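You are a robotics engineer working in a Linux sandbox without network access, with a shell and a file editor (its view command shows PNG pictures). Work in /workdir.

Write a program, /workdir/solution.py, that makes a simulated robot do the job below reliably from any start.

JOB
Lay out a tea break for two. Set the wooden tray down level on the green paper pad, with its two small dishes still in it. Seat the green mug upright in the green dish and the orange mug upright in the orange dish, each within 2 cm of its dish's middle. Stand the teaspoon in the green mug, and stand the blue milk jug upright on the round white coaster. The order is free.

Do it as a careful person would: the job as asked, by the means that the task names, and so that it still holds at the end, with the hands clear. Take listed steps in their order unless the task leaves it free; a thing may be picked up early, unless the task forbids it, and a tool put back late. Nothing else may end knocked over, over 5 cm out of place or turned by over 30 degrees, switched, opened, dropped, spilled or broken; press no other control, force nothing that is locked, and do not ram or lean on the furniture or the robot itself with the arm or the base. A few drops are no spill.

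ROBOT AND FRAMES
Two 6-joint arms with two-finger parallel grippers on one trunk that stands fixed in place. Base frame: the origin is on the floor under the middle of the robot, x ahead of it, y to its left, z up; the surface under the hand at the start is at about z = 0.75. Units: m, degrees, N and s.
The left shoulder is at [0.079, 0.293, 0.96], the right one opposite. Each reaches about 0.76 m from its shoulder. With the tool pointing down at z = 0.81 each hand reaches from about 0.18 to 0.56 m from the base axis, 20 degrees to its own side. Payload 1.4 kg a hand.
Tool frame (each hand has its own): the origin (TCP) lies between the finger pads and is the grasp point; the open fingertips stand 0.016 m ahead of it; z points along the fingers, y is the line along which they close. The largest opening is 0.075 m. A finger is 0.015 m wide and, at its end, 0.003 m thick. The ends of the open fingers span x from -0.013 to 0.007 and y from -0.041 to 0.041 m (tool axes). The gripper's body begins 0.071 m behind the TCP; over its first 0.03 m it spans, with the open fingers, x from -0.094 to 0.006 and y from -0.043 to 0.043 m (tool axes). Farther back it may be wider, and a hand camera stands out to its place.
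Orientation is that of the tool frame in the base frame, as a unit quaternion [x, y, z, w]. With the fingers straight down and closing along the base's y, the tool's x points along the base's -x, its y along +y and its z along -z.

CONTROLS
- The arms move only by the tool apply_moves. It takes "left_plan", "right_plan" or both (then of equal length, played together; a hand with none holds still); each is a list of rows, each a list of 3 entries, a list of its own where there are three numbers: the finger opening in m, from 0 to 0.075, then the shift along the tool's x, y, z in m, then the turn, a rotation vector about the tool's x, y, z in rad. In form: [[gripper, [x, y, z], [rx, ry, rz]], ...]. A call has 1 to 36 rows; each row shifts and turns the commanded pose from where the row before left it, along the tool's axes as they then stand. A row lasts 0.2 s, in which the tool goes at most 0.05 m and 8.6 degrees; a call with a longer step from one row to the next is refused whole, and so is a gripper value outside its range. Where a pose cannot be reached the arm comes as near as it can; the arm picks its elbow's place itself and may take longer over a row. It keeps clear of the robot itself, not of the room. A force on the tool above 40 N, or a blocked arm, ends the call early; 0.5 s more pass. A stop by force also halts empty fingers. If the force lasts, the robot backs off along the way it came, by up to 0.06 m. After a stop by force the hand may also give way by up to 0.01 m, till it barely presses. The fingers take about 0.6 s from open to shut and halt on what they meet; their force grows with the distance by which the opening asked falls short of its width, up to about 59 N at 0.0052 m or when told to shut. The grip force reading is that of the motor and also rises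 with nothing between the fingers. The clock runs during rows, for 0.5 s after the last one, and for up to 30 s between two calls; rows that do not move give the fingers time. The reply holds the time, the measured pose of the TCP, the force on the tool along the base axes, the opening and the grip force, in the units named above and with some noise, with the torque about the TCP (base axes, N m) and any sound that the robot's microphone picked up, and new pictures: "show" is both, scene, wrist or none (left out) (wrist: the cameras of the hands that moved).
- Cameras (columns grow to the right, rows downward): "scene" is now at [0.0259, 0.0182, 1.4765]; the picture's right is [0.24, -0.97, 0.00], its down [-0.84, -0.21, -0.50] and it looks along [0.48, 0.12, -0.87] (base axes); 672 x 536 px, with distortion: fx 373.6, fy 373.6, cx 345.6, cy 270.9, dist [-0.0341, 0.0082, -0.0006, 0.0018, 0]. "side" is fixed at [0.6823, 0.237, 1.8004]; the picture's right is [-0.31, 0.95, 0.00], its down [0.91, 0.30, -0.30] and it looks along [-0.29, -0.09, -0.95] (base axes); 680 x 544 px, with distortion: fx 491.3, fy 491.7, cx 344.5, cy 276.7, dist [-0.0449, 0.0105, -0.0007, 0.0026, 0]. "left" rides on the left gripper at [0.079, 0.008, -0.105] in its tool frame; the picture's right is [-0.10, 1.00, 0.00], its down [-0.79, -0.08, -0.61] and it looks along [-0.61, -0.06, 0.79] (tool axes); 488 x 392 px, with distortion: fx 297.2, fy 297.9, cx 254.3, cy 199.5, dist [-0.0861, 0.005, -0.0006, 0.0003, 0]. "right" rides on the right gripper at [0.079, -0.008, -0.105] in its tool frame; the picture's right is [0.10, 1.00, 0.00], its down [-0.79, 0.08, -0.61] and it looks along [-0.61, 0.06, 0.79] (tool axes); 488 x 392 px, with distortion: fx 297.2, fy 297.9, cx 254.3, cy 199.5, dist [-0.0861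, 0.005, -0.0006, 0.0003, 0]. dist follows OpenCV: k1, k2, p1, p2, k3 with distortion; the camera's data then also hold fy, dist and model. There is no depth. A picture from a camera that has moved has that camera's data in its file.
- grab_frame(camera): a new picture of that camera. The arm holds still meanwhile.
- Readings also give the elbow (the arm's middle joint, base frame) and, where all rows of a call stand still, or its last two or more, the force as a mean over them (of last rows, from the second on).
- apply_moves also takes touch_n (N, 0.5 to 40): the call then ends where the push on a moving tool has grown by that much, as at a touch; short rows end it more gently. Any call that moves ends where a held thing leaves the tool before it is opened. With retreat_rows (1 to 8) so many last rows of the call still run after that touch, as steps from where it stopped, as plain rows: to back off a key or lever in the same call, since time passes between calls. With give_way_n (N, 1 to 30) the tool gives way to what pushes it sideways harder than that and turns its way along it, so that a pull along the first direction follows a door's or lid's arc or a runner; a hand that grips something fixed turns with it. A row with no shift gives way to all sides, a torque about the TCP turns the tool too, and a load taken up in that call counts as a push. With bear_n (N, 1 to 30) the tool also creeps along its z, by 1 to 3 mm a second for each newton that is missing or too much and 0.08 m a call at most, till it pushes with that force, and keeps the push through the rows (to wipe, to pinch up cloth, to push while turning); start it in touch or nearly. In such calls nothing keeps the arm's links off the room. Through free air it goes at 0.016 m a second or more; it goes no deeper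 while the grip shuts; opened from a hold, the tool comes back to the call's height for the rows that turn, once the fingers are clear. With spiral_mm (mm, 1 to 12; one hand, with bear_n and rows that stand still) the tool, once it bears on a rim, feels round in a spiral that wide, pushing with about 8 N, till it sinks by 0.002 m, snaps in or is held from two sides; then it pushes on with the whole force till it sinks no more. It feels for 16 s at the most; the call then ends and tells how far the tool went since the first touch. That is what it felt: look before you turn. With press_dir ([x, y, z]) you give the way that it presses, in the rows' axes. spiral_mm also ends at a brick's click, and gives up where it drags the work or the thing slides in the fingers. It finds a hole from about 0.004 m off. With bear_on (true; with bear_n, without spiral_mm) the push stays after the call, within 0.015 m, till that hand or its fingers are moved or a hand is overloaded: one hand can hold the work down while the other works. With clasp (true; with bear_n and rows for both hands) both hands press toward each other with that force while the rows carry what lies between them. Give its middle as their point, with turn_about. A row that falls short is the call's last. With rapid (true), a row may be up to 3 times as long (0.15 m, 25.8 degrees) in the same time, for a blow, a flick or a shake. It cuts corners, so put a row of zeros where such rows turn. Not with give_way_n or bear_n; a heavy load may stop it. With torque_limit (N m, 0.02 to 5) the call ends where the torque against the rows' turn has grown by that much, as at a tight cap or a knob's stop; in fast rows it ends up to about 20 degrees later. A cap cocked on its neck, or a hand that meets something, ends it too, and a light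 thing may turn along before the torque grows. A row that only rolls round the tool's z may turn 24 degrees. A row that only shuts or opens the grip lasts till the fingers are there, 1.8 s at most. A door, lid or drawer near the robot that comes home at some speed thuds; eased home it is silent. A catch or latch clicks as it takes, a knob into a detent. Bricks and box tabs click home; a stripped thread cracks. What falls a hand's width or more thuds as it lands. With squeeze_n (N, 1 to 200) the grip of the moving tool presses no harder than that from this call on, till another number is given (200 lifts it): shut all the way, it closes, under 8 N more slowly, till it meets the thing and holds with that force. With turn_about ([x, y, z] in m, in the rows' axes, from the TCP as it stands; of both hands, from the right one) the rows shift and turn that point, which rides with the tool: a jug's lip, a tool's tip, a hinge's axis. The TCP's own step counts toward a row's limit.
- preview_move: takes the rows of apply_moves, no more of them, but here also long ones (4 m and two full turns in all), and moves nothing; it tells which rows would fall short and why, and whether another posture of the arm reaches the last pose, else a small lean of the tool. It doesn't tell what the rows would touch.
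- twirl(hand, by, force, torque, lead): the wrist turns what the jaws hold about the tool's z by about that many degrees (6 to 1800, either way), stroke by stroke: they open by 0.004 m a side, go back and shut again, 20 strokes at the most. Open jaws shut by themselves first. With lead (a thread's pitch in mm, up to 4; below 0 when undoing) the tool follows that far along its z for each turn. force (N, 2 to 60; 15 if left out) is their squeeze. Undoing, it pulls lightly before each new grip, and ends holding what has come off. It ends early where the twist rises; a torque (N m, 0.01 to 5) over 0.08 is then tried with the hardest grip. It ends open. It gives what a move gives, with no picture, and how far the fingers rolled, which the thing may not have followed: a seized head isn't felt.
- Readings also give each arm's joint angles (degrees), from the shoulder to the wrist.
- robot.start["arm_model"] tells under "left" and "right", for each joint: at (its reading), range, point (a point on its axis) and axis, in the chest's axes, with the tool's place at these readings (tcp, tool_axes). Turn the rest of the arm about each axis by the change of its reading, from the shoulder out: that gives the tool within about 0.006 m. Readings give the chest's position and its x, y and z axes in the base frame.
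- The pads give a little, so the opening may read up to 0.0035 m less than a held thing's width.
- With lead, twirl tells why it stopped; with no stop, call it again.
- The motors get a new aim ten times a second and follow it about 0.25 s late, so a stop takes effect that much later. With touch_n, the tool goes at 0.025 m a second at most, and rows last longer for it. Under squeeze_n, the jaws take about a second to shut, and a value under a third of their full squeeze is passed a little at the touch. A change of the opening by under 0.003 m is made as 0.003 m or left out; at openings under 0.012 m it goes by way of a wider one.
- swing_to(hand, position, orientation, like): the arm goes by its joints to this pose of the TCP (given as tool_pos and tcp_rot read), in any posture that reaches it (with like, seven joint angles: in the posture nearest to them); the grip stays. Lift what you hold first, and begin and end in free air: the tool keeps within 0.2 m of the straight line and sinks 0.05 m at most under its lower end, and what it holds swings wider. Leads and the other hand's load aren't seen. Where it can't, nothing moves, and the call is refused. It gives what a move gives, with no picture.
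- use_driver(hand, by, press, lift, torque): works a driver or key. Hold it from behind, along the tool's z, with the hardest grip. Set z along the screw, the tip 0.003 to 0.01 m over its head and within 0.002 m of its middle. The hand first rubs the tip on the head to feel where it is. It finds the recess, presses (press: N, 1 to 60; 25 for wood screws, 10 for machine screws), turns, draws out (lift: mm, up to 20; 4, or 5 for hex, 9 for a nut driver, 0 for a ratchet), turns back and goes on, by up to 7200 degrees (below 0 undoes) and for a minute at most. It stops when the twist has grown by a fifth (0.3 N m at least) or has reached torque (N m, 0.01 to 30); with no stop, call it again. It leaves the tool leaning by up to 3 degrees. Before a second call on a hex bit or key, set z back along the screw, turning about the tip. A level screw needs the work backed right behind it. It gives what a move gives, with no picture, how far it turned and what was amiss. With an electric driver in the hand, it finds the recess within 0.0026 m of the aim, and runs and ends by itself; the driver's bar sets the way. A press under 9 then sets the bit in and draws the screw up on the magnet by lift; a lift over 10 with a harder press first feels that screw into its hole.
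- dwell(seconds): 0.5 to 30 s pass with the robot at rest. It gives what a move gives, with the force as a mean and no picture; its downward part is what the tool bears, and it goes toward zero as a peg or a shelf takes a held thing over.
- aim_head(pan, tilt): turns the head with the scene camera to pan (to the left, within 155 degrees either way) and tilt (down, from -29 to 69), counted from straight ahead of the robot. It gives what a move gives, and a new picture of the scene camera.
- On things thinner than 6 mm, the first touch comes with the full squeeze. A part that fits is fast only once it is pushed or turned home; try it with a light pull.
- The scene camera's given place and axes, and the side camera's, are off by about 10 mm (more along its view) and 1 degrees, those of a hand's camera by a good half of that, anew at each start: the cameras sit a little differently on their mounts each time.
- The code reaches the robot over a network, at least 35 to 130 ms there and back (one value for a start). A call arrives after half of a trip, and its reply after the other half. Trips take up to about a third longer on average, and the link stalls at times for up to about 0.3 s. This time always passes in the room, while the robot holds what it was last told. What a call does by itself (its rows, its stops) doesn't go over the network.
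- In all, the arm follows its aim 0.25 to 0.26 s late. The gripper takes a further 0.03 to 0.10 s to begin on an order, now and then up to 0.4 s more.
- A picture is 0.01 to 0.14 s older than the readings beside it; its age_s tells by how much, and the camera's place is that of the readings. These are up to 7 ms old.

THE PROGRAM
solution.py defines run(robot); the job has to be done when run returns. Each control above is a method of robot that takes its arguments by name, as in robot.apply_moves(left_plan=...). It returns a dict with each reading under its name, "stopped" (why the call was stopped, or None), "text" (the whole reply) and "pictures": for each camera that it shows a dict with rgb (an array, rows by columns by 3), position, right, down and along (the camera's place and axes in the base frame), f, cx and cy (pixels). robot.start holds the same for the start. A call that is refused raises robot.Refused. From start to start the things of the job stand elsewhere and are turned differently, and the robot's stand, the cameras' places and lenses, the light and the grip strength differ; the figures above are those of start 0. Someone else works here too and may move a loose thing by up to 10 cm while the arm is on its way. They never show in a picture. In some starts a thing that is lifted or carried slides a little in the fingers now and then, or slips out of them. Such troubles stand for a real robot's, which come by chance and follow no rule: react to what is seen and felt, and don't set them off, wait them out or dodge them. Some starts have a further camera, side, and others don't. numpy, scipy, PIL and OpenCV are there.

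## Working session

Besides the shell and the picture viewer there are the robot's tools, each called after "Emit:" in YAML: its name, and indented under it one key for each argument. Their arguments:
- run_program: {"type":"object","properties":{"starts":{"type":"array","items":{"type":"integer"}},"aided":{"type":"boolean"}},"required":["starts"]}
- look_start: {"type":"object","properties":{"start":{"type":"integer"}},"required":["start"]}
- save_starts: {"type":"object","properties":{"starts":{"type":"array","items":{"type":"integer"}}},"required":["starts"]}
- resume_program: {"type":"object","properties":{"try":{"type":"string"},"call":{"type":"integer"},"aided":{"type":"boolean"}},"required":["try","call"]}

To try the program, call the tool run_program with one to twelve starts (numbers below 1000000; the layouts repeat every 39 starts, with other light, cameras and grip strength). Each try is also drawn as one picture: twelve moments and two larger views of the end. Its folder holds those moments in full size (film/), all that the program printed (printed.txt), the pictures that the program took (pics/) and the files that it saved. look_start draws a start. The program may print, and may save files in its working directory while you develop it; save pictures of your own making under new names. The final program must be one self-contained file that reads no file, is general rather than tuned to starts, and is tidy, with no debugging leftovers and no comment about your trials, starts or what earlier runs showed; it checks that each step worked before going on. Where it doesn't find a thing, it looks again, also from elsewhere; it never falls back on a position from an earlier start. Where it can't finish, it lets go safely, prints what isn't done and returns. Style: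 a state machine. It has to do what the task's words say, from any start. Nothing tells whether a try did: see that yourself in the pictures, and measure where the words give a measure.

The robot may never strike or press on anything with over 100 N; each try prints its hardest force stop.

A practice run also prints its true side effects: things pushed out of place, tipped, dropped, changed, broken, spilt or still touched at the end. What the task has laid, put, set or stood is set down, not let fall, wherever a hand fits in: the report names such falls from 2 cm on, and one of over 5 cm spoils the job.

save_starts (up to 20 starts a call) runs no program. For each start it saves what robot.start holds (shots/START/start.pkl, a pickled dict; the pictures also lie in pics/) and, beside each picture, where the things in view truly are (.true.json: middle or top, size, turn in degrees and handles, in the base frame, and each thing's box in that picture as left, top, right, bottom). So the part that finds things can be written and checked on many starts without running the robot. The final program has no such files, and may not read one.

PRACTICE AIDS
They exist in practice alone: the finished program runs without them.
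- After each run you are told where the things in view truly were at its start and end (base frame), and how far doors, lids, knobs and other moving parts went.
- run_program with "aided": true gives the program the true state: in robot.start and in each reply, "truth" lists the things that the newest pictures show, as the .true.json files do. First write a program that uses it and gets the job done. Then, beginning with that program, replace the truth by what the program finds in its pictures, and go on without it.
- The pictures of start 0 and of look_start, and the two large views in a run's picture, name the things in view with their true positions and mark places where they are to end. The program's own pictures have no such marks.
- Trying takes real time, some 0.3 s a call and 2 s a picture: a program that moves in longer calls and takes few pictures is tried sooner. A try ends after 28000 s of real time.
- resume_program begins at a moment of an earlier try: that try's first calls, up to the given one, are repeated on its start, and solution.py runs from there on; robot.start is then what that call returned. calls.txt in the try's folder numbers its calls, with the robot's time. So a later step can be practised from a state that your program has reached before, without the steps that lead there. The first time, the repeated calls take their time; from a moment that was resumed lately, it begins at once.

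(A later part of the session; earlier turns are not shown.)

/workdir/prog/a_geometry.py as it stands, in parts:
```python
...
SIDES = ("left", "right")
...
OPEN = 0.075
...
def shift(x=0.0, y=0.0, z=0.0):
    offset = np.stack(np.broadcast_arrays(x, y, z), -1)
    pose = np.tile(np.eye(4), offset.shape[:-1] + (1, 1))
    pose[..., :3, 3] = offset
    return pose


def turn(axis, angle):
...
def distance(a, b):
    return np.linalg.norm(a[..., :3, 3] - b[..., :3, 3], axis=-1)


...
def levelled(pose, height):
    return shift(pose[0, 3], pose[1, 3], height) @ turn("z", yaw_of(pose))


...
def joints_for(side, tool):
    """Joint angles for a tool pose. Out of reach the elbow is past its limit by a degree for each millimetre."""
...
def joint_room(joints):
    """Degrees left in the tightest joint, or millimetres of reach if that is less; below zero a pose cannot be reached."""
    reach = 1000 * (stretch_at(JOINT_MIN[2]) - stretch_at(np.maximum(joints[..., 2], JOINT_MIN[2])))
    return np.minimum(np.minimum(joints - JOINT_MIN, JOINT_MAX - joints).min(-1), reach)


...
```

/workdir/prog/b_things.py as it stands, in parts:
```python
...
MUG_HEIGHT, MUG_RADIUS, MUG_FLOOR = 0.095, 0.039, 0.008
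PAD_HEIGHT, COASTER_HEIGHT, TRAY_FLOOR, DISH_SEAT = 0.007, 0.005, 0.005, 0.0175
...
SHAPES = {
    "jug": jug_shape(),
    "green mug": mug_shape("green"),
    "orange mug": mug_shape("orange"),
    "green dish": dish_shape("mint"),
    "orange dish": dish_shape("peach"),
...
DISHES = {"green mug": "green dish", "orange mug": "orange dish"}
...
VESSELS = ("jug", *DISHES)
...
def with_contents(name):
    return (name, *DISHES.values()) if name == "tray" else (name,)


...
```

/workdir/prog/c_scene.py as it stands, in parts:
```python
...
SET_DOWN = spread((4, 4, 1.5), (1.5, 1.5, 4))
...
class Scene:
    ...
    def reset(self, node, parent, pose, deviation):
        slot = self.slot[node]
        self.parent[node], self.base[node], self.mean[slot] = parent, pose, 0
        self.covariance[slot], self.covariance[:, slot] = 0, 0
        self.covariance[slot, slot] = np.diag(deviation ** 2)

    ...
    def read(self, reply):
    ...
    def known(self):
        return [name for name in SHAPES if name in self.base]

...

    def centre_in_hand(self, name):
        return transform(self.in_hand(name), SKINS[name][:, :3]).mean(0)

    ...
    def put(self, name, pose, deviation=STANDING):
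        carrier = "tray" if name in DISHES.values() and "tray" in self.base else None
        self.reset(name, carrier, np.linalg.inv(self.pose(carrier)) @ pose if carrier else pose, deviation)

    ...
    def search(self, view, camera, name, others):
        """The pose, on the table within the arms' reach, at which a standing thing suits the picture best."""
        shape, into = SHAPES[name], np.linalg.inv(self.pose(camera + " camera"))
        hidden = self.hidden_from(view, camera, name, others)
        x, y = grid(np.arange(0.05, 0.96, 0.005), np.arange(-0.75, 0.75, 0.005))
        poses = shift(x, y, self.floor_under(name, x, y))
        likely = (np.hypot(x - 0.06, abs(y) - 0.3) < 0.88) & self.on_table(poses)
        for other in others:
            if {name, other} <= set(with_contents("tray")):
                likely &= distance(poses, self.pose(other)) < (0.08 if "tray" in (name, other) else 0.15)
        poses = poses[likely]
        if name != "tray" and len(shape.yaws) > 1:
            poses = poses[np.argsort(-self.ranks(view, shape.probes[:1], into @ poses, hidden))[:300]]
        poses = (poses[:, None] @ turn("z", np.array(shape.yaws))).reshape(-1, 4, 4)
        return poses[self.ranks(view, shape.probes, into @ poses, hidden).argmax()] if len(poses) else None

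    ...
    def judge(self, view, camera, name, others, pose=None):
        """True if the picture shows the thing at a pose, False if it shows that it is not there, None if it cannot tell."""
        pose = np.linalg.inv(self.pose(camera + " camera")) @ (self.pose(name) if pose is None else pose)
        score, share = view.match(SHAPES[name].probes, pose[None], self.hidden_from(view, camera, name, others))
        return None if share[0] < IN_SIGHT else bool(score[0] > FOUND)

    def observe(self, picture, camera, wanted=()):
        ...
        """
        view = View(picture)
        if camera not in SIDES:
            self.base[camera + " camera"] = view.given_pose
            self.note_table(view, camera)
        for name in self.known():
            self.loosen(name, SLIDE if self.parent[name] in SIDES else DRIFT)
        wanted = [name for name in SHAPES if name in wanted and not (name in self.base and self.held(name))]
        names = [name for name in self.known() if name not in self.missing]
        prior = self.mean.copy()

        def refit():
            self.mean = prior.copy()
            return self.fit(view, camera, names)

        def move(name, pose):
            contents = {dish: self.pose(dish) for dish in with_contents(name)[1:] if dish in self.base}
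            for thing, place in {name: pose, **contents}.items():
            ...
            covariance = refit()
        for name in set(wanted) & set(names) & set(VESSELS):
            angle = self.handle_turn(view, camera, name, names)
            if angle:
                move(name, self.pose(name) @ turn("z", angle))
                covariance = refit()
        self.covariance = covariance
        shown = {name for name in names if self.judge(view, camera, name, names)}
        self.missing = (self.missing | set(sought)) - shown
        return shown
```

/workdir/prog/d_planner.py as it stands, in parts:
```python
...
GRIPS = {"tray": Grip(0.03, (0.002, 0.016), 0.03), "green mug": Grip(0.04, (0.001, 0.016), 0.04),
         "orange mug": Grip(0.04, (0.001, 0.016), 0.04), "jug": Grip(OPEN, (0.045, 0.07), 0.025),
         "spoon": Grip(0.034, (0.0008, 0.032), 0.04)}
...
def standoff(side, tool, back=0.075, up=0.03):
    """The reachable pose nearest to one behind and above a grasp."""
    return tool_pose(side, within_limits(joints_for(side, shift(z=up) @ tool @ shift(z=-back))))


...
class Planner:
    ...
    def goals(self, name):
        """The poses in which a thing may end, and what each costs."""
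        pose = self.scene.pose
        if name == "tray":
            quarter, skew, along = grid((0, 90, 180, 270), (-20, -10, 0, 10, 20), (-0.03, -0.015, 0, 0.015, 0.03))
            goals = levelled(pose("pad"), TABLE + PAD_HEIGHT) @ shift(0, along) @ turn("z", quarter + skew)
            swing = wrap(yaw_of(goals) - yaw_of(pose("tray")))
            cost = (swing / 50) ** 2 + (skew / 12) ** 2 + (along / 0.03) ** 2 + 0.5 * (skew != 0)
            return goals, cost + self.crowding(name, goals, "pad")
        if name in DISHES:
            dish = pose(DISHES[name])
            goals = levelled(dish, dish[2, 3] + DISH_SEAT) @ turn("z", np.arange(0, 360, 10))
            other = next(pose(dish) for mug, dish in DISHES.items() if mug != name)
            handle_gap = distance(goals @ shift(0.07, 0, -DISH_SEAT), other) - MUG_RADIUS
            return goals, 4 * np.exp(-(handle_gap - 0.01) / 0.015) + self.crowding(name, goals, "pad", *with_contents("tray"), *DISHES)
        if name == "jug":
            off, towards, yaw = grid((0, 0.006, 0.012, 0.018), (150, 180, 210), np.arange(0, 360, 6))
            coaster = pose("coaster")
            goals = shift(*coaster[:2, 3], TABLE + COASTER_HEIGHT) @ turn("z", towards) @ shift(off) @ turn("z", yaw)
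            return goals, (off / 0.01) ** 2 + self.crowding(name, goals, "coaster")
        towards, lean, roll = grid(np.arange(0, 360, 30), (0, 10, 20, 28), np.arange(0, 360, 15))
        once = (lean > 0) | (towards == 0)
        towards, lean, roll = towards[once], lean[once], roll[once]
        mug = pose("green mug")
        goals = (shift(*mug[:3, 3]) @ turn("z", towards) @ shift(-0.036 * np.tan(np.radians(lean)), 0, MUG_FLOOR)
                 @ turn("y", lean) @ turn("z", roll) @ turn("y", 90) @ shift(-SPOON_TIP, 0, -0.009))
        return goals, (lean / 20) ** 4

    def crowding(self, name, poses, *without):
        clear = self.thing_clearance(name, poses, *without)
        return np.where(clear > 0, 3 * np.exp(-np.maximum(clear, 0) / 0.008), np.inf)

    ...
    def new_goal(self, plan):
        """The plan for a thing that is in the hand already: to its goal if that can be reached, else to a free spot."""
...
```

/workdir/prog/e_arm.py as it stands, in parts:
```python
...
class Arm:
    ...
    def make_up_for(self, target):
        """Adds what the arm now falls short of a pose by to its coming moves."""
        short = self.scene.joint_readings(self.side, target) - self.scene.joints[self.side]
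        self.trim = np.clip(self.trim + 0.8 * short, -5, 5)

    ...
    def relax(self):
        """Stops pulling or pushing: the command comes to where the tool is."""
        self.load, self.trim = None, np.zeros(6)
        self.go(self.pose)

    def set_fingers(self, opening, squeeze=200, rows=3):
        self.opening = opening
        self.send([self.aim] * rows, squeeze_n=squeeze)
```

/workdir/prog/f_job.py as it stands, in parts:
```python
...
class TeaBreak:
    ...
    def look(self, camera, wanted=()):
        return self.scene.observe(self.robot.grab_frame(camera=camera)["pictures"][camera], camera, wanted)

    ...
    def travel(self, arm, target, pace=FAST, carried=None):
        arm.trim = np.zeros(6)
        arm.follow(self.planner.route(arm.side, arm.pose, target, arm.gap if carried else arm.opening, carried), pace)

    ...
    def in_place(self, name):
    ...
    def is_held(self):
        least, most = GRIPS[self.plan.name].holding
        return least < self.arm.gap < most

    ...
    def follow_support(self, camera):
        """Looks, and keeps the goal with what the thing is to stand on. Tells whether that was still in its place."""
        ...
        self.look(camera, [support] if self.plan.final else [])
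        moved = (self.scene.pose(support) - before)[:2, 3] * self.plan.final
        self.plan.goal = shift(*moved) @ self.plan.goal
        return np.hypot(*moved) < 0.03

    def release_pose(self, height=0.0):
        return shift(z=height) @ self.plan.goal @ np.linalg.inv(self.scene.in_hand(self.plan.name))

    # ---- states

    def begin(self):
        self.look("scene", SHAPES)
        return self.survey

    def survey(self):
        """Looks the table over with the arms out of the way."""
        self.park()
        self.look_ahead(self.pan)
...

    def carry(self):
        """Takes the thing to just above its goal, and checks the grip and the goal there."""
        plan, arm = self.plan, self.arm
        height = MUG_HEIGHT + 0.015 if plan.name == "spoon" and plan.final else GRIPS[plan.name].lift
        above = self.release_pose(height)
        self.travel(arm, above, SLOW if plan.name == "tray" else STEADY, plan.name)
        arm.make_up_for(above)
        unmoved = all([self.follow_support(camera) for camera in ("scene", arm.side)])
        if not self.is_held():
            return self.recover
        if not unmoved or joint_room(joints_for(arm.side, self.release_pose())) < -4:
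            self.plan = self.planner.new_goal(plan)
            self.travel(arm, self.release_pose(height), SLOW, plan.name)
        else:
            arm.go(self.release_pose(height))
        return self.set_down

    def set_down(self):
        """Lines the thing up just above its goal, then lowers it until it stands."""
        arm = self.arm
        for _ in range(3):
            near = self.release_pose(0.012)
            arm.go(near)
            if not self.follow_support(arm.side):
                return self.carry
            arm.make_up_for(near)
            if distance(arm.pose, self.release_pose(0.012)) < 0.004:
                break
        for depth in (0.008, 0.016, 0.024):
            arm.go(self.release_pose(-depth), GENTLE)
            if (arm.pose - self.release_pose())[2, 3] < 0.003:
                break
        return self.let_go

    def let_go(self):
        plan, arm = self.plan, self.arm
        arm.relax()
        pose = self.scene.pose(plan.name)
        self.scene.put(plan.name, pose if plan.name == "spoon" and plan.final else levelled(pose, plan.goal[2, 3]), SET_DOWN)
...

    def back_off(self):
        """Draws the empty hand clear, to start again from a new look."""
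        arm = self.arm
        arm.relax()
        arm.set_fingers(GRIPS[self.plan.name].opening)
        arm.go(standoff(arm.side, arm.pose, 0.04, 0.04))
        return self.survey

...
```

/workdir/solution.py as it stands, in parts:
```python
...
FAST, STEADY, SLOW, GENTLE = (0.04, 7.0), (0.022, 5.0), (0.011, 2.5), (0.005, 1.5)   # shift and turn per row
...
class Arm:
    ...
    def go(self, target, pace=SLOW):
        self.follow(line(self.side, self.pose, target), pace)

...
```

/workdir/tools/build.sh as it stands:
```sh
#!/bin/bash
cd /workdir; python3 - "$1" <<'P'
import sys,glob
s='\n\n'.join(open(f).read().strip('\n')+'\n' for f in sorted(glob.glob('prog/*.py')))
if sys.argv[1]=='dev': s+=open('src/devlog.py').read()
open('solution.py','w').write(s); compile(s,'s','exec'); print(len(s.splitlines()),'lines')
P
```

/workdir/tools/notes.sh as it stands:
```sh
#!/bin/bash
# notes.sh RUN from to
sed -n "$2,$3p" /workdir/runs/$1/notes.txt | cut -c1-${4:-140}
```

View /workdir/out/m1.png

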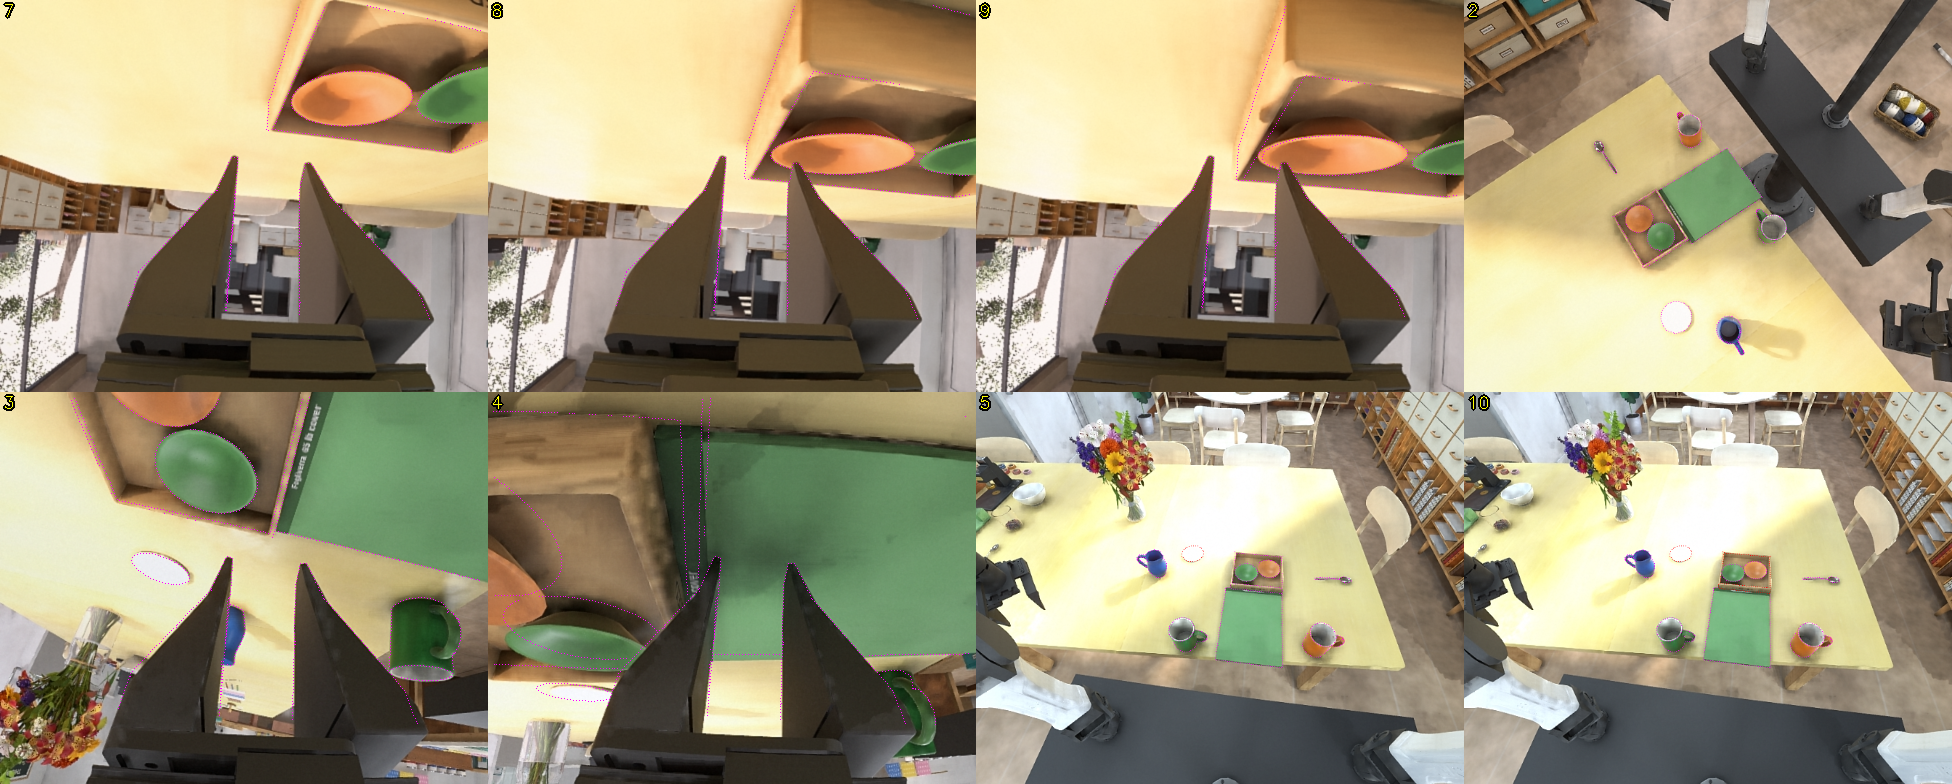

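```bash
cd /workdir; python3 - <<'P'
import re
def sub(f,a,b):
    s=open(f).read(); assert s.count(a)==1,(f,a,s.count(a)); open(f,'w').write(s.replace(a,b))
c='prog/c_scene.py'; d='prog/d_planner.py'; f='prog/f_job.py'
sub(c,'''        pose = np.linalg.inv(self.pose(camera + " camera")) @ (self.pose(name) if pose is None else pose)
        score''','''        if any(self.judge(view, camera, dish, others) for dish in with_contents(name)[1:] if dish in others):
            return True
        pose = np.linalg.inv(self.pose(camera + " camera")) @ (self.pose(name) if pose is None else pose)
        score''')
sub(c,'''        shape, into = SHAPES[name], np.linalg.inv(self.pose(camera + " camera"))
''','''        if name == "tray" and camera in SIDES and not set(DISHES.values()) & set(others):
            return None
        shape, into = SHAPES[name], np.linalg.inv(self.pose(camera + " camera"))
''')
sub(c,'''    def centre_in_hand(self''','''    def stow(self, name, vessel):
        """Notes that a thing now stands in a vessel, where pictures show too little of it to follow it."""
        self.reset(name, vessel, np.linalg.inv(self.pose(vessel)) @ self.pose(name), SET_DOWN)

    def stowed(self):
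        return {name for name in self.known() if self.parent[name] in VESSELS}

    def centre_in_hand(self''')
sub(c,'''if name not in self.missing]
        prior''','''if name not in self.missing | self.stowed()]
        prior''')
sub(c,"(self.missing | set(sought)) - shown","(self.missing | set(sought)) - shown - self.stowed()")
sub(d,'''            goals = levelled(dish, dish[2, 3] + DISH_SEAT) @ turn("z", np.arange(0, 360, 10))
            other = next(pose(dish) for mug, dish in DISHES.items() if mug != name)
            handle_gap = distance(goals @ shift(0.07, 0, -DISH_SEAT), other) - MUG_RADIUS
            return goals, 4 * np.exp(-(handle_gap - 0.01) / 0.015) + self.crowding(name, goals, "pad", *with_contents("tray"), *DISHES)
''','''            goals = levelled(dish, dish[2, 3] + DISH_SEAT) @ turn("z", np.arange(0, 360, 10)) @ shift(-0.003)
            cost = self.crowding(name, goals, "pad", *with_contents("tray"), *DISHES)
            for other in set(DISHES.values()) & set(self.scene.known()) - {DISHES[name]}:
                handle_gap = distance(goals @ shift(0.07, 0, -DISH_SEAT), pose(other)) - MUG_RADIUS
                cost += 4 * np.exp(-(handle_gap - 0.01) / 0.015)
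            return goals, cost
''')
s=open(f).read()
a=s.index('    def carry(self):'); b=s.index('    def back_off(self):')
s=s[:a]+'''    def carry(self):
        """Takes the thing to above its goal, and checks the grip and the goal there."""
        plan, arm = self.plan, self.arm
        height = MUG_HEIGHT + 0.015 if plan.name == "spoon" and plan.final else GRIPS[plan.name].lift
        self.travel(arm, self.release_pose(height), SLOW if plan.name == "tray" else STEADY, plan.name)
        arm.make_up_for(self.release_pose(height))
        unmoved = all([self.follow_support(camera) for camera in ("scene", arm.side)])
        if not self.is_held():
            return self.recover
        if not unmoved or joint_room(joints_for(arm.side, self.release_pose())) < -4:
            self.plan = self.planner.new_goal(plan)
            self.travel(arm, self.release_pose(height), SLOW, plan.name)
        return self.set_down if self.line_up(height, 0.008) else self.carry

    def set_down(self):
        """Lines the thing up just above its goal, then lowers it until it stands."""
        arm = self.arm
        if not self.line_up(0.012, 0.003):
            return self.carry
        for depth in (0.004, 0.012, 0.02):
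            arm.go(self.release_pose(-depth), GENTLE)
            if (arm.pose - self.release_pose())[2, 3] < 0.002:
                break
        return self.let_go

    def let_go(self):
        plan, arm, scene = self.plan, self.arm, self.scene
        arm.relax()
        if plan.name == "spoon" and plan.final and self.in_place("spoon"):
            scene.stow("spoon", "green mug")
        else:
            scene.put(plan.name, levelled(scene.pose(plan.name), plan.goal[2, 3]), SET_DOWN)
        arm.set_fingers(min(arm.gap + 0.02, OPEN))
        arm.go(standoff(arm.side, arm.pose, 0.07, 0.02))
        self.look(arm.side)
        return self.survey

'''+s[b:]
s=s.replace('''    # ---- states
''','''    def line_up(self, height, tolerance):
        """Brings the held thing to a height above its goal. Tells whether the goal stayed in its place meanwhile."""
        for _ in range(3):
            target = self.release_pose(height)
            self.arm.go(target)
            if not self.follow_support(self.plan.side):
                return False
            self.arm.make_up_for(target)
            if distance(self.arm.pose, self.release_pose(height)) < tolerance:
                break
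        return True

    # ---- states
''')
open(f,'w').write(s)
P
tools/build.sh dev
```

```text
1516 lines
```

Emit:
run_program:
  starts: [10,21,1,2]
  aided: true

```text
start 10: the program ran to its end; ended at 331 s after 187 calls; force stops 0; side effects: none; picture: runs/009_start10/film.png
truly, at the start (base frame, m): finished work tray middle [0.72, -0.05, 0.765], turned -90.0 degrees; paper pad middle [0.399, -0.057, 0.753], turned 22.0 degrees; mug middle [0.495, 0.339, 0.797], turned -90.0 degrees; clay trinket dish middle [0.705, -0.006, 0.764], turned -90.0 degrees; mug middle [0.438, -0.331, 0.797], turned -90.0 degrees; clay trinket dish middle [0.735, -0.094, 0.764], turned -90.0 degrees; teaspoon middle [0.642, -0.398, 0.757], turned -48.0 degrees; milk jug middle [0.668, 0.386, 0.8], turned 57.0 degrees; coaster blank middle [0.626, 0.201, 0.752], turned 70.0 degrees
truly, at the end (base frame, m): finished work tray middle [0.405, -0.054, 0.772], turned -67.0 degrees; paper pad middle [0.399, -0.057, 0.753], turned 22.0 degrees; mug middle [0.356, -0.021, 0.827], turned -173.0 degrees; clay trinket dish middle [0.374, -0.02, 0.771], turned -68.0 degrees; mug middle [0.449, -0.092, 0.827], turned -16.0 degrees; clay trinket dish middle [0.436, -0.088, 0.771], turned -66.0 degrees; teaspoon middle [0.397, -0.029, 0.853], turned 158.0 degrees; milk jug middle [0.643, 0.205, 0.805], turned 8.0 degrees; coaster blank middle [0.626, 0.201, 0.752], turned 70.0 degrees
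Not done: the spoon is not in its place at the green mug (it did not come to rest there).
tries {'tray': 1, 'green mug': 1, 'orange mug': 1, 'jug': 1, 'spoon': 10} stops 0 t 331.4

start 21: the program ran to its end; ended at 412 s after 248 calls; force stops 0; side effects: none; picture: runs/009_start21/film.png
truly, at the start (base frame, m): finished work tray middle [0.65, -0.041, 0.765], turned -90.0 degrees; paper pad middle [0.423, -0.031, 0.753], turned -90.0 degrees; mug middle [0.333, 0.164, 0.797], turned -90.0 degrees; clay trinket dish middle [0.635, 0.003, 0.764], turned -90.0 degrees; mug middle [0.366, -0.26, 0.797], turned -90.0 degrees; clay trinket dish middle [0.665, -0.085, 0.764], turned -90.0 degrees; teaspoon middle [0.654, -0.342, 0.757], turned -89.0 degrees; milk jug middle [0.611, 0.373, 0.8], turned 87.0 degrees; coaster blank middle [0.727, 0.24, 0.752], turned -119.0 degrees
truly, at the end (base frame, m): finished work tray middle [0.417, -0.03, 0.772], turned -91.0 degrees; paper pad middle [0.42, -0.031, 0.753], turned -90.0 degrees; mug middle [0.409, 0.027, 0.827], turned 71.0 degrees; clay trinket dish middle [0.403, 0.014, 0.771], turned -90.0 degrees; mug middle [0.447, -0.081, 0.827], turned -26.0 degrees; clay trinket dish middle [0.432, -0.074, 0.771], turned -90.0 degrees; teaspoon middle [0.686, -0.349, 0.757], turned -114.0 degrees; milk jug middle [0.747, 0.243, 0.805], turned 16.0 degrees; coaster blank middle [0.727, 0.24, 0.752], turned -119.0 degrees
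Not done: the spoon is not in its place at the green mug (it did not come to rest there).
tries {'tray': 2, 'green mug': 1, 'orange mug': 1, 'jug': 2, 'spoon': 10} stops 1 t 412.3

start 1: the program ran to its end; ended at 234 s after 145 calls; force stops 0; side effects: none; picture: runs/009_start1/film.png
truly, at the start (base frame, m): finished work tray middle [0.65, 0.037, 0.765], turned -90.0 degrees; paper pad middle [0.423, 0.047, 0.753], turned -90.0 degrees; mug middle [0.444, 0.311, 0.797], turned -90.0 degrees; clay trinket dish middle [0.635, 0.081, 0.764], turned -90.0 degrees; mug middle [0.459, -0.18, 0.797], turned -90.0 degrees; clay trinket dish middle [0.665, -0.007, 0.764], turned -90.0 degrees; teaspoon middle [0.643, -0.321, 0.757], turned 30.0 degrees; milk jug middle [0.543, 0.481, 0.8], turned -115.0 degrees; coaster blank middle [0.751, 0.295, 0.752], turned -167.0 degrees
truly, at the end (base frame, m): finished work tray middle [0.424, 0.046, 0.772], turned -89.0 degrees; paper pad middle [0.421, 0.047, 0.753], turned -90.0 degrees; mug middle [0.395, 0.094, 0.827], turned 166.0 degrees; clay trinket dish middle [0.409, 0.089, 0.771], turned -89.0 degrees; mug middle [0.45, -0.009, 0.827], turned -36.0 degrees; clay trinket dish middle [0.44, 0.002, 0.771], turned -89.0 degrees; teaspoon middle [0.424, 0.07, 0.851], turned 115.0 degrees; milk jug middle [0.731, 0.289, 0.805], turned -168.0 degrees; coaster blank middle [0.751, 0.295, 0.752], turned -167.0 degrees
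Not done: the spoon is not in its place at the green mug (no hand can take it there).
tries {'tray': 1, 'green mug': 2, 'orange mug': 1, 'jug': 1, 'spoon': 2} stops 0 t 233.7

start 2: the program ran to its end; ended at 1866 s after 872 calls; force stops 0; side effects: clay dish tipped; tea mug tipped; milk jug tipped; clay dish was pushed out of place; milk jug is still touched; picture: runs/009_start2/film.png
truly, at the start (base frame, m): finished work tray middle [0.6, -0.036, 0.765], turned -90.0 degrees; paper pad middle [0.342, -0.007, 0.753], turned -96.0 degrees; mug middle [0.493, 0.213, 0.797], turned -90.0 degrees; clay trinket dish middle [0.585, 0.008, 0.764], turned -90.0 degrees; mug middle [0.377, -0.436, 0.797], turned -90.0 degrees; clay trinket dish middle [0.615, -0.08, 0.764], turned -90.0 degrees; teaspoon middle [0.562, -0.309, 0.757], turned 139.0 degrees; milk jug middle [0.473, 0.392, 0.8], turned -131.0 degrees; coaster blank middle [0.749, 0.213, 0.752], turned -178.0 degrees
truly, at the end (base frame, m): finished work tray middle [0.346, -0.006, 0.772], turned -96.0 degrees; paper pad middle [0.342, -0.007, 0.753], turned -96.0 degrees; mug middle [0.329, 0.024, 0.809], turned -142.0 degrees; clay trinket dish middle [0.414, 0.031, 0.785], turned -76.0 degrees; mug middle [0.465, -0.09, 0.797], turned -100.0 degrees; clay trinket dish middle [0.36, -0.054, 0.771], turned -97.0 degrees; teaspoon middle [0.352, 0.046, 0.826], turned -142.0 degrees; milk jug middle [0.097, 0.159, 0.092], turned -132.0 degrees; coaster blank middle [0.749, 0.213, 0.752], turned -178.0 degrees
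Not done: the green mug is not in its place at the green dish (it did not come to rest there).
Not done: the orange mug is not in its place at the orange dish (it did not come to rest there).
Not done: the jug is not in its place at the coaster (not found: jug).
Not done: the spoon is not in its place at the green mug (no hand can take it there).
tries {'tray': 1, 'green mug': 10, 'orange mug': 10, 'jug': 10, 'spoon': 9} stops 1 t 1866.4
```

```bash
cd /workdir; ls runs | tail -5; grep -n -m1 spoon runs/009_start10/notes.txt; n=$(grep -n -m1 "approach.*spoon" runs/009_start10/notes.txt | cut -d: -f1); tools/notes.sh 009_start10 $n $((n+45)) 130; echo; n=$(grep -n -m1 "let_go.*spoon" runs/009_start1/notes.txt | cut -d: -f1);  tools/notes.sh 009_start1 $((n-8)) $((n+12)) 130
```

```text
008_start21
009_start1
009_start10
009_start2
009_start21
2:  L0 c1 sc omug?(-6 -6 0 y-124 t0/0) sspo?(-455 150 0 y30 t0/0) MISSING ['green mug', 'jug', 'orange mug', 'spoon']
approach c105 t167 spoon r [ 251 -522 1019] gap26.3 cost0.8 tilt29
  L43 c107 ri gmug?(-4 -10 1 y-3 t2/0) sspo(-12 -17 0 y-1 t0/0) 
  L44 c109 ri gmug?(-4 -10 1 y-3 t2/0) sspo(-13 -18 0 y-1 t0/0) 
grasp c109 t174 spoon r [ 583 -358  805] gap34.4 off[ -3   2 -41   0   0   0]
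  L45 c111 ri gmug?(-4 -10 1 y-3 t2/0) sspo(-13 -18 -1 y-1 t0/0) 
lift c114 t183 spoon r [ 593 -375  766] gap7.8 off[0 0 0 0 0 0]
  L46 c116 ri gmug?(-4 -10 1 y-3 t2/0) sspo?(-12 -20 -1 y-2 t1/2) 
carry c116 t185 spoon r [ 594 -375  805] gap7.8
  L47 c119 sc gmug?(-4 -10 1 y-3 t2/0) sspo?(51 -8 21 y-50 t90/89) 
  L48 c120 ri gmug?(-3 -10 1 y-3 t2/0) sspo?(51 -11 19 y4 t89/89) 
  L49 c122 ri gmug?(-3 -10 1 y-3 t2/0) sspo?(51 -12 19 y-15 t89/89) 
set_down c122 t199 spoon r [ 363  -24 1026] gap7.8
  L50 c124 ri gmug?(-4 -10 1 y-3 t2/0) sspo?(-30 -43 19 y17 t90/90) 
let_go c125 t205 spoon r [362 -20 912] gap7.8 off[ 1  4 -4]
  L51 c129 ri gmug(-4 -10 1 y-5 t2/0) sspo?(27 -20 24 y174 t90/72) 
survey c129 t210 
  L52 c131 sc gmug(-4 -10 1 y-5 t2/0) sspo(-164 431 -34 y-70 t0/72) 
approach c131 t218 spoon* l [ 251  518 1020] gap75.1 cost3.7 tilt22
  L53 c133 le gmug?(-4 -10 1 y-5 t2/0) sspo(-181 322 -34 y-19 t0/72) 
back_off c133 t223 spoon* l [213 404 868] gap34.0 off[ -50  -44 -133  -18   -8   48]
survey c136 t229 
  L54 c138 sc gmug(-4 -11 1 y-5 t2/0) sspo(-163 470 -34 y-71 t0/72) 
approach c138 t232 spoon* l [ 251  520 1020] gap34.0 cost3.6 tilt22
  L55 c140 le gmug?(-4 -11 1 y-5 t2/0) sspo?(-141 400 -34 y116 t0/72) MISSING ['spoon']
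back_off c140 t237 spoon* l [216 444 869] gap34.0 off[  59   19  -82   59   28 -159]
survey c143 t243 
  L56 c145 sc gmug(-4 -11 1 y-4 t2/0) sspo(-161 481 -34 y-72 t0/72) 
approach c145 t246 spoon* l [ 251  521 1023] gap34.0 cost3.5 tilt22
  L57 c147 le gmug?(-4 -11 1 y-4 t2/0) sspo?(-154 401 -34 y109 t0/72) MISSING ['spoon']
back_off c147 t251 spoon* l [217 453 869] gap34.0 off[  69   21  -78   61   29 -165]
survey c150 t257 
  L58 c152 sc gmug(-4 -11 1 y-4 t2/0) sspo(-174 383 -34 y103 t0/72) 
approach c152 t260 spoon l [ 251  520 1021] gap34.0 cost1.3 tilt29
  L59 c154 le gmug?(-4 -11 1 y-4 t2/0) sspo(-160 551 -34 y114 t0/72) 
back_off c154 t264 spoon l [199 513 865] gap34.0 off[161  -5 -17  -5   0   9]
survey c157 t269 
  L60 c159 sc gmug(-4 -11 1 y-4 t2/0) sspo?(-160 551 -34 y114 t0/72) 
approach c159 t273 spoon l [ 252  521 1020] gap34.0 cost0.5 tilt9
  L61 c161 le gmug?(-4 -11 1 y-4 t2/0) sspo?(-160 551 -34 y114 t0/72) MISSING ['spoon']
back_off c161 t276 spoon l [190 650 873] gap34.0 off[   7   -1 -105    0    0    0]
survey c164 t282 
  L62 c166 sc gmug(-4 -11 2 y-4 t2/0) sspo(-175 415 -34 y-64 t0/72) 
approach c166 t285 spoon* l [ 251  520 1021] gap34.0 cost4.3 tilt22
  L63 c168 le gmug?(-4 -11 2 y-4 t2/0) sspo(-146 250 -34 y-60 t0/72) 
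back_off c168 t292 spoon* l [209 288 867] gap34.0 off[163  47 -53  -1   1   4]
survey c171 t298 

lift c127 t199 spoon r [ 605 -347  766] gap8.2 off[0 0 0 0 0 0]
  L52 c129 ri gmug?(4 -2 1 y-1 t0/0) sspo?(11 1 0 y0 t3/1) 
carry c129 t201 spoon r [ 603 -348  801] gap8.2
  L53 c132 sc gmug?(4 -2 1 y-1 t0/0) sspo?(19 -42 32 y-6 t85/84) 
  L54 c133 ri gmug?(6 0 1 y1 t0/0) sspo?(17 -41 30 y0 t84/84) 
  L55 c135 ri gmug?(6 0 1 y1 t0/0) sspo?(14 -42 30 y-3 t85/85) 
set_down c135 t213 spoon r [ 411   73 1024] gap8.2
  L56 c137 ri gmug?(7 0 1 y1 t0/0) sspo?(15 -41 30 y-4 t85/85) 
let_go c139 t220 spoon r [416  76 915] gap8.2 off[ 5 -1  2]
  L57 c143 ri gmug(7 0 2 y1 t0/0) sspo?(29 -28 30 y-37 t87/69) 
survey c143 t225 
  L58 c145 sc gmug(6 1 2 y0 t0/0) sspo(371 156 -28 y85 t0/69) 
finish c145 t233 
```

```bash
cd /workdir; tools/notes.sh 009_start2 1 75 150
```

```text
begin c0 t0 
  L0 c1 sc omug(-6 9 0 y88 t0/0) MISSING ['jug']
survey c1 t0 
  L1 c4 sc 
approach c4 t9 tray r [ 251 -520 1019] gap75.1 cost1.2 tilt20
  L2 c6 ri ppad(-6 6 0 y0 t0/0) ttra(-5 10 0 y1 t0/0) 
  L3 c8 ri ppad(-6 6 0 y0 t0/0) ttra(-4 10 0 y1 t0/0) 
grasp c8 t19 tray r [514 -47 816] gap30.2 off[ -1   0 -41   0   0  -1]
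  L4 c10 ri ppad(-5 6 0 y0 t0/0) ttra(-5 10 0 y1 t0/0) 
lift c12 t25 tray r [514 -33 775] gap5.7 off[0 0 0 0 0 0]
  L5 c14 ri ppad(-5 6 0 y0 t0/0) ttra(-4 11 2 y0 t0/1) 
carry c14 t28 tray r [515 -33 805] gap5.7
  L6 c16 sc ppad?(-6 6 0 y0 t0/0) ttra?(-5 8 0 y0 t1/0) 
  L7 c17 ri ppad?(-7 5 0 y0 t0/0) ttra(-9 5 3 y0 t1/0) 
  L8 c19 ri ppad?(-5 5 0 y0 t0/0) ttra(-8 4 3 y0 t0/0) 
set_down c19 t36 tray r [253   2 809] gap5.7
  L9 c21 ri ppad?(-6 5 0 y0 t0/0) ttra(-9 4 2 y0 t0/0) 
let_go c23 t41 tray r [255   4 781] gap5.7 off[0 0 2]
  L10 c27 ri ppad?(-5 5 0 y0 t0/0) ttra(-8 5 1 y0 t1/0) 
survey c27 t46 
  L11 c29 sc ppad(-5 5 0 y0 t0/0) ttra(-7 6 1 y0 t1/0) 
approach c29 t52 green mug l [ 249  519 1020] gap75.1 cost0.3 tilt10
  L12 c31 le gmug(-9 6 0 y0 t0/0) gdis?(-7 3 1 y0 t1/0) 
  L13 c33 le gmug(-9 6 0 y0 t0/0) gdis?(-8 3 1 y0 t1/0) 
grasp c33 t58 green mug l [450 256 876] gap40.0 off[ -1   0 -39   0   1   0]
  L14 c35 le gmug(-10 6 0 y0 t0/0) gdis?(-8 3 1 y0 t1/0) 
lift c37 t66 green mug l [456 261 835] gap6.2 off[0 0 0 0 0 0]
  L15 c39 le gmug(-10 5 2 y0 t0/1) gdis?(-8 3 1 y0 t1/0) 
carry c39 t68 green mug l [455 262 873] gap6.2
  L16 c41 sc gmug(-9 2 4 y0 t2/0) gdis(-8 2 1 y0 t0/0) 
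  L17 c42 le gmug(-10 3 3 y1 t0/0) gdis(-10 3 2 y0 t0/0) 
  L18 c44 le gmug(-10 4 3 y1 t0/0) gdis(-9 2 1 y0 t0/0) 
set_down c44 t75 green mug l [353  69 905] gap6.2
  L19 c46 le gmug(-9 3 2 y1 t0/0) gdis(-9 3 1 y0 t0/0) 
let_go c47 t79 green mug l [356  70 866] gap6.2 off[2 0 1]
  L20 c51 le gmug(-9 3 2 y1 t1/0) gdis?(-9 3 1 y0 t0/0) 
survey c51 t84 
  L21 c53 sc gmug(-9 2 2 y1 t1/0) gdis(-9 3 1 y0 t0/0) 
approach c53 t90 orange mug r [ 247 -520 1020] gap25.7 cost0.2 tilt0
  L22 c55 ri omug(-3 2 0 y1 t0/0) odis?(-7 4 1 y0 t0/0) 
  L23 c57 ri omug(-3 2 0 y1 t0/0) odis?(-7 4 1 y0 t0/0) 
grasp c57 t96 orange mug r [ 338 -401  878] gap39.7 off[  1  -1 -40   0   0   0]
  L24 c59 ri omug(-3 2 0 y1 t0/0) odis?(-7 4 1 y0 t0/0) 
lift c61 t103 orange mug r [ 342 -402  835] gap8.1 off[0 0 0 0 0 0]
  L25 c63 ri omug(-3 3 3 y5 t1/2) odis?(-7 4 1 y0 t0/0) 
carry c63 t105 orange mug r [ 341 -402  874] gap8.1
  L26 c65 sc omug?(-8 2 2 y5 t1/1) odis(-7 4 1 y0 t0/0) 
  L27 c66 ri omug(-8 2 3 y6 t1/1) odis(-7 4 1 y0 t0/0) 
  L28 c68 ri omug(-7 3 2 y6 t0/0) odis(-7 4 1 y0 t0/0) 
set_down c68 t111 orange mug r [311 -62 905] gap8.1
  L29 c70 ri omug(-8 3 3 y5 t0/1) odis?(-7 4 1 y0 t0/0) 
let_go c71 t115 orange mug r [311 -63 866] gap8.1 off[-1 -1  1]
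  L30 c75 ri omug(-11 4 1 y3 t2/0) odis?(-6 3 1 y0 t0/0) 
survey c75 t120 
  L31 c77 sc omug(-12 4 2 y3 t2/0) odis?(-7 3 1 y0 t0/0) 
approach c77 t125 jug l [ 250  524 1019] gap26.2 cost0.6 tilt54
  L32 c79 le jjug(-14 9 0 y2 t0/0) ccoa?(-11 11 -1 y0 t0/0) 
  L33 c81 le jjug(-15 9 0 y2 t0/0) ccoa?(-11 11 -1 y0 t0/0) 
grasp c81 t131 jug l [457 391 857] gap74.8 off[ -5  -1 -37   0   0   0]
  L34 c83 le jjug(-16 9 0 y1 t0/0) ccoa?(-11 11 -1 y0 t0/0) 
lift c85 t137 jug l [470 415 830] gap61.0 off[0 0 0 0 0 0]
  L35 c87 le jjug(-14 7 3 y1 t1/0) ccoa?(-11 11 -1 y0 t0/0) 
carry c87 t139 jug l [470 414 853] gap61.0
  L36 c89 sc jjug(-9 9 7 y0 t1/1) ccoa(-12 11 -1 y0 t0/0) 
  L37 c90 le jjug(-10 10 0 y-1 t1/0) ccoa?(-11 10 0 y0 t0/0) 
  L38 c92 le jjug(-5 10 5 y0 t1/1) ccoa?(-11 10 0 y0 t0/0) 
  L39 c94 le jjug(-6 11 4 y0 t0/1) ccoa?(-10 9 0 y0 t0/0) 
set_down c94 t147 jug l [741 225 861] gap59.7
  L40 c96 le jjug(-6 8 2 y-1 t0/1) ccoa?(-8 10 0 y0 t0/0) 
  L41 c98 le jjug(-6 10 3 y-1 t0/1) ccoa?(-8 12 0 y0 t0/0) 
  L42 c100 le jjug(-5 10 3 y-1 t1/1) ccoa?(-8 12 0 y0 t0/0) 
let_go c101 t153 jug l [742 226 839] gap59.7 off[0 0 2]
  L43 c105 le jjug(-7 12 0 y-1 t0/0) ccoa?(-8 12 0 y0 t0/0) 
survey c105 t158 
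  L44 c107 sc jjug(-9 11 -1 y0 t0/0) ccoa(-9 11 0 y0 t0/0) 
```

```bash
cd /workdir; tools/notes.sh 009_start2 76 125 150; echo ======; grep -v "^  L" runs/009_start21/notes.txt | sed -n 1,75p | cut -c1-110 | grep -v "^survey"
```

```text
approach c107 t163 spoon* r [ 249 -520 1020] gap28.1 cost1.1 tilt19
  L45 c109 ri gmug?(-11 0 1 y-1 t2/0) sspo(-3 4 0 y0 t0/0) 
  L46 c111 ri gmug?(-11 0 1 y-1 t2/0) sspo(-4 3 0 y0 t0/0) 
grasp c111 t170 spoon* r [ 581 -324  807] gap34.0 off[  0   2 -42   0   0   0]
  L47 c113 ri gmug?(-11 0 1 y-1 t2/0) sspo(-2 3 0 y0 t0/0) 
lift c116 t179 spoon* r [ 592 -337  768] gap7.8 off[0 0 0 0 0 0]
   STOPPED 117 stopped in row 9 (right hand): the held thing left the tool; the comma
recover c117 t181 spoon* r [ 590 -336  804] gap0.0
back_off c117 t181 spoon* r [ 590 -336  804] gap0.0 off[-12   0 -34   0   0   0]
survey c120 t187 
  L48 c122 sc gmug(-11 0 2 y-1 t2/0) sspo(-3 6 1 y0 t0/5) 
approach c122 t191 spoon r [ 249 -517 1019] gap34.0 cost4.5 tilt10
  L49 c124 ri gmug?(-11 0 2 y-1 t2/0) sspo(-1 3 1 y0 t0/5) 
  L50 c126 ri gmug?(-11 0 2 y-1 t2/0) sspo(-2 3 1 y0 t0/5) 
  L51 c128 ri gmug?(-11 0 2 y-1 t2/0) sspo(-2 3 1 y0 t0/5) 
  L52 c130 ri gmug?(-11 0 2 y-1 t2/0) sspo(-2 3 1 y0 t0/5) 
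grasp c130 t200 spoon r [ 582 -329  816] gap34.0 off[ -4   1 -49   0  -1   0]
  L53 c132 ri gmug?(-11 0 2 y-1 t2/0) sspo(-2 3 1 y0 t0/5) 
  L54 c134 ri gmug?(-11 0 2 y-1 t2/0) sspo(-2 3 1 y0 t0/5) 
  L55 c136 ri gmug?(-11 0 2 y-1 t2/0) sspo(-2 3 1 y0 t0/5) 
lift c139 t211 spoon r [ 580 -339  768] gap1.4 off[0 0 0 0 0 0]
  L56 c141 ri gmug?(-11 0 2 y-1 t2/0) sspo?(-10 -5 13 y13 t0/87) 
carry c141 t214 spoon r [ 579 -340  806] gap1.4
  L57 c143 sc gmug(-11 0 2 y0 t2/0) sspo?(30 26 25 y26 t70/99) 
  L58 c144 ri gmug?(-11 0 2 y0 t2/0) sspo?(30 26 24 y27 t70/99) 
  L59 c146 ri gmug?(-11 0 2 y0 t2/0) sspo?(31 24 24 y28 t70/99) 
set_down c146 t223 spoon r [ 339   52 1004] gap1.4
  L60 c148 ri gmug?(-9 0 2 y2 t2/0) sspo?(31 23 25 y32 t70/99) 
  L61 c150 ri gmug?(-8 0 2 y3 t2/0) sspo?(33 21 24 y28 t70/102) 
  L62 c152 ri gmug?(-8 0 2 y3 t2/0) sspo?(32 23 25 y30 t70/100) 
let_go c153 t231 spoon r [340  54 892] gap1.4 off[-1  1 -2]
  L63 c157 ri gmug?(-9 1 2 y3 t2/0) sspo?(26 20 25 y27 t71/101) 
survey c157 t236 
  L64 c159 sc gmug(-9 0 2 y2 t2/0) sspo(-130 334 -30 y-112 t0/101) 
approach c159 t243 spoon l [ 250  522 1020] gap74.8 cost3.9 tilt10
  L65 c161 le gmug?(-9 1 2 y2 t2/0) sspo(-129 336 -30 y-111 t0/101) 
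  L66 c163 le gmug?(-9 0 2 y2 t2/0) sspo?(-126 266 -30 y-128 t0/101) MISSING ['spoon']
back_off c163 t251 spoon l [204 268 807] gap34.8 off[ 75  17 -43   0  -3 -16]
survey c166 t257 
  L67 c168 sc gmug(-9 0 2 y1 t2/0) sspo?(-117 290 -30 y-119 t0/101) MISSING ['spoon']
search c168 t263 
  L68 c169 si gmug?(-9 0 2 y1 t2/0) sspo?(467 178 -30 y126 t0/101) MISSING ['spoon']
  L69 c171 le gmug(-9 1 2 y0 t2/0) sspo(144 -102 -24 y47 t0/101) 
approach c172 t270 spoon l [ 250  520 1020] gap34.8 cost1.6 tilt29
  L70 c174 le gmug(-9 2 1 y0 t1/0) sspo?(144 -102 -24 y47 t0/101) MISSING ['spoon']
back_off c174 t276 spoon l [480  64 873] gap34.8 off[ -15    2 -106    0    1    0]
survey c177 t281 
  L71 c179 sc gmug(-9 2 1 y0 t1/0) sspo(-129 330 -30 y-112 t0/101) 
approach c179 t288 spoon l [ 249  518 1018] gap34.8 cost3.7 tilt10
  L72 c181 le gmug?(-9 2 1 y0 t1/0) sspo?(-121 36 -30 y-128 t0/101) MISSING ['spoon']
======
begin c0 t0 
search c4 t9 
approach c5 t9 tray r [ 250 -520 1018] gap75.1 cost3.1 tilt25
grasp c9 t20 tray r [563 -58 811] gap30.3 off[  0   2 -38   0   0   0]
lift c17 t29 tray r [572 -36 789] gap5.6 off[ 0 -1  0 -4  0  2]
carry c22 t35 tray r [567 -37 815] gap5.6
set_down c27 t42 tray r [335 -36 814] gap5.6
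let_go c30 t46 tray r [337 -33 784] gap5.6 off[2 2 1]
approach c36 t57 green mug l [ 249  521 1018] gap75.1 cost0.3 tilt0
grasp c40 t64 green mug l [361 162 878] gap40.0 off[  1   0 -40   0   0   0]
lift c44 t71 green mug l [360 165 835] gap7.8 off[0 0 0 0 0 0]
carry c46 t73 green mug l [359 166 874] gap7.8
set_down c52 t84 green mug l [383  44 906] gap7.8
let_go c55 t88 green mug l [383  44 867] gap7.8 off[ 0 -1  2]
approach c61 t100 orange mug r [ 248 -522 1018] gap25.5 cost0.3 tilt9
grasp c65 t107 orange mug r [ 334 -249  875] gap39.6 off[ -1  -1 -38   0   0   0]
lift c69 t114 orange mug r [ 338 -253  836] gap6.7 off[0 0 0 0 0 0]
carry c71 t116 orange mug r [ 336 -254  876] gap6.7
set_down c76 t122 orange mug r [ 431 -102  906] gap6.7
let_go c79 t126 orange mug r [ 432 -103  868] gap6.7 off[0 0 2]
search c85 t135 
approach c86 t135 jug l [ 250  521 1019] gap27.8 cost0.3 tilt54
grasp c90 t143 jug l [597 334 858] gap75.1 off[ -4  -2 -40   1   0   0]
lift c94 t149 jug l [606 364 828] gap62.5 off[0 0 0 0 0 0]
carry c96 t151 jug l [606 363 853] gap62.5
set_down c101 t157 jug l [726 250 860] gap62.5
let_go c104 t160 jug l [726 247 834] gap62.5 off[ 3 -1  1]
approach c110 t170 spoon* r [ 250 -521 1020] gap26.6 cost2.4 tilt19
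grasp c116 t180 spoon* r [ 641 -289  802] gap33.7 off[  2   1 -38   0   0   0]
   STOPPED 124 stopped in row 2 (right hand): the held thing left the tool; the comma
recover c124 t189 spoon* r [ 667 -284  766] gap0.0
back_off c124 t189 spoon* r [ 667 -284  766] gap0.0 off[-1 -9  5  2  0  0]
approach c129 t200 spoon* r [ 250 -521 1019] gap34.0 cost3.2 tilt35
grasp c133 t209 spoon* r [ 658 -301  801] gap34.0 off[  1  -1 -40   0   0   0]
back_off c142 t219 spoon* r [ 685 -289  768] gap0.0 off[-5 -5  5  2 -1  0]
approach c147 t230 spoon* r [ 249 -520 1018] gap34.0 cost3.3 tilt35
grasp c151 t238 spoon* r [ 660 -299  801] gap34.0 off[ -1   0 -39   0   0   0]
back_off c156 t247 spoon* r [ 683 -292  767] gap0.0 off[ 0 -3  3  1 -1  0]
approach c161 t257 spoon* r [ 248 -520 1019] gap34.0 cost3.3 tilt35
grasp c167 t266 spoon* r [ 663 -298  801] gap34.0 off[ -2  -1 -38   0   0   0]
back_off c172 t274 spoon* r [ 684 -290  764] gap0.0 off[ 2  0  4  0 -1  0]
approach c177 t284 spoon* r [ 249 -521 1019] gap34.0 cost3.3 tilt35
grasp c183 t293 spoon* r [ 667 -297  801] gap34.0 off[ -2  -1 -39   0   0   0]
back_off c188 t302 spoon* r [ 689 -289  766] gap0.0 off[-1 -1  4  0 -1  0]
approach c193 t312 spoon* r [ 250 -521 1018] gap34.0 cost3.4 tilt35
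grasp c197 t320 spoon* r [ 666 -297  801] gap34.0 off[ -1   1 -40   0   0   0]
back_off c202 t328 spoon* r [ 689 -290  765] gap0.0 off[ 1  0  3  1 -1  1]
approach c207 t338 spoon* r [ 249 -520 1019] gap34.0 cost3.5 tilt35
grasp c211 t346 spoon* r [ 667 -297  801] gap34.0 off[  0   1 -40  -1   0   0]
back_off c216 t354 spoon* r [ 691 -290  765] gap0.0 off[ 1 -1  4  1 -1  1]
approach c221 t364 spoon* r [ 251 -520 1019] gap34.0 cost3.6 tilt35
grasp c225 t372 spoon* r [ 674 -297  803] gap34.0 off[ -3  -3 -40   0   0   0]
back_off c232 t382 spoon* r [ 695 -290  765] gap0.0 off[ 0  0  4  0 -1  0]
approach c237 t391 spoon* r [ 250 -521 1019] gap34.0 cost3.6 tilt35
grasp c241 t400 spoon* r [ 660 -358  802] gap34.0 off[ -1  -3 -40  -1   0  -1]
back_off c243 t402 spoon* r [ 678 -351  772] gap34.0 off[ 12   2 -13 -21 -12 -34]
finish c248 t412 
```

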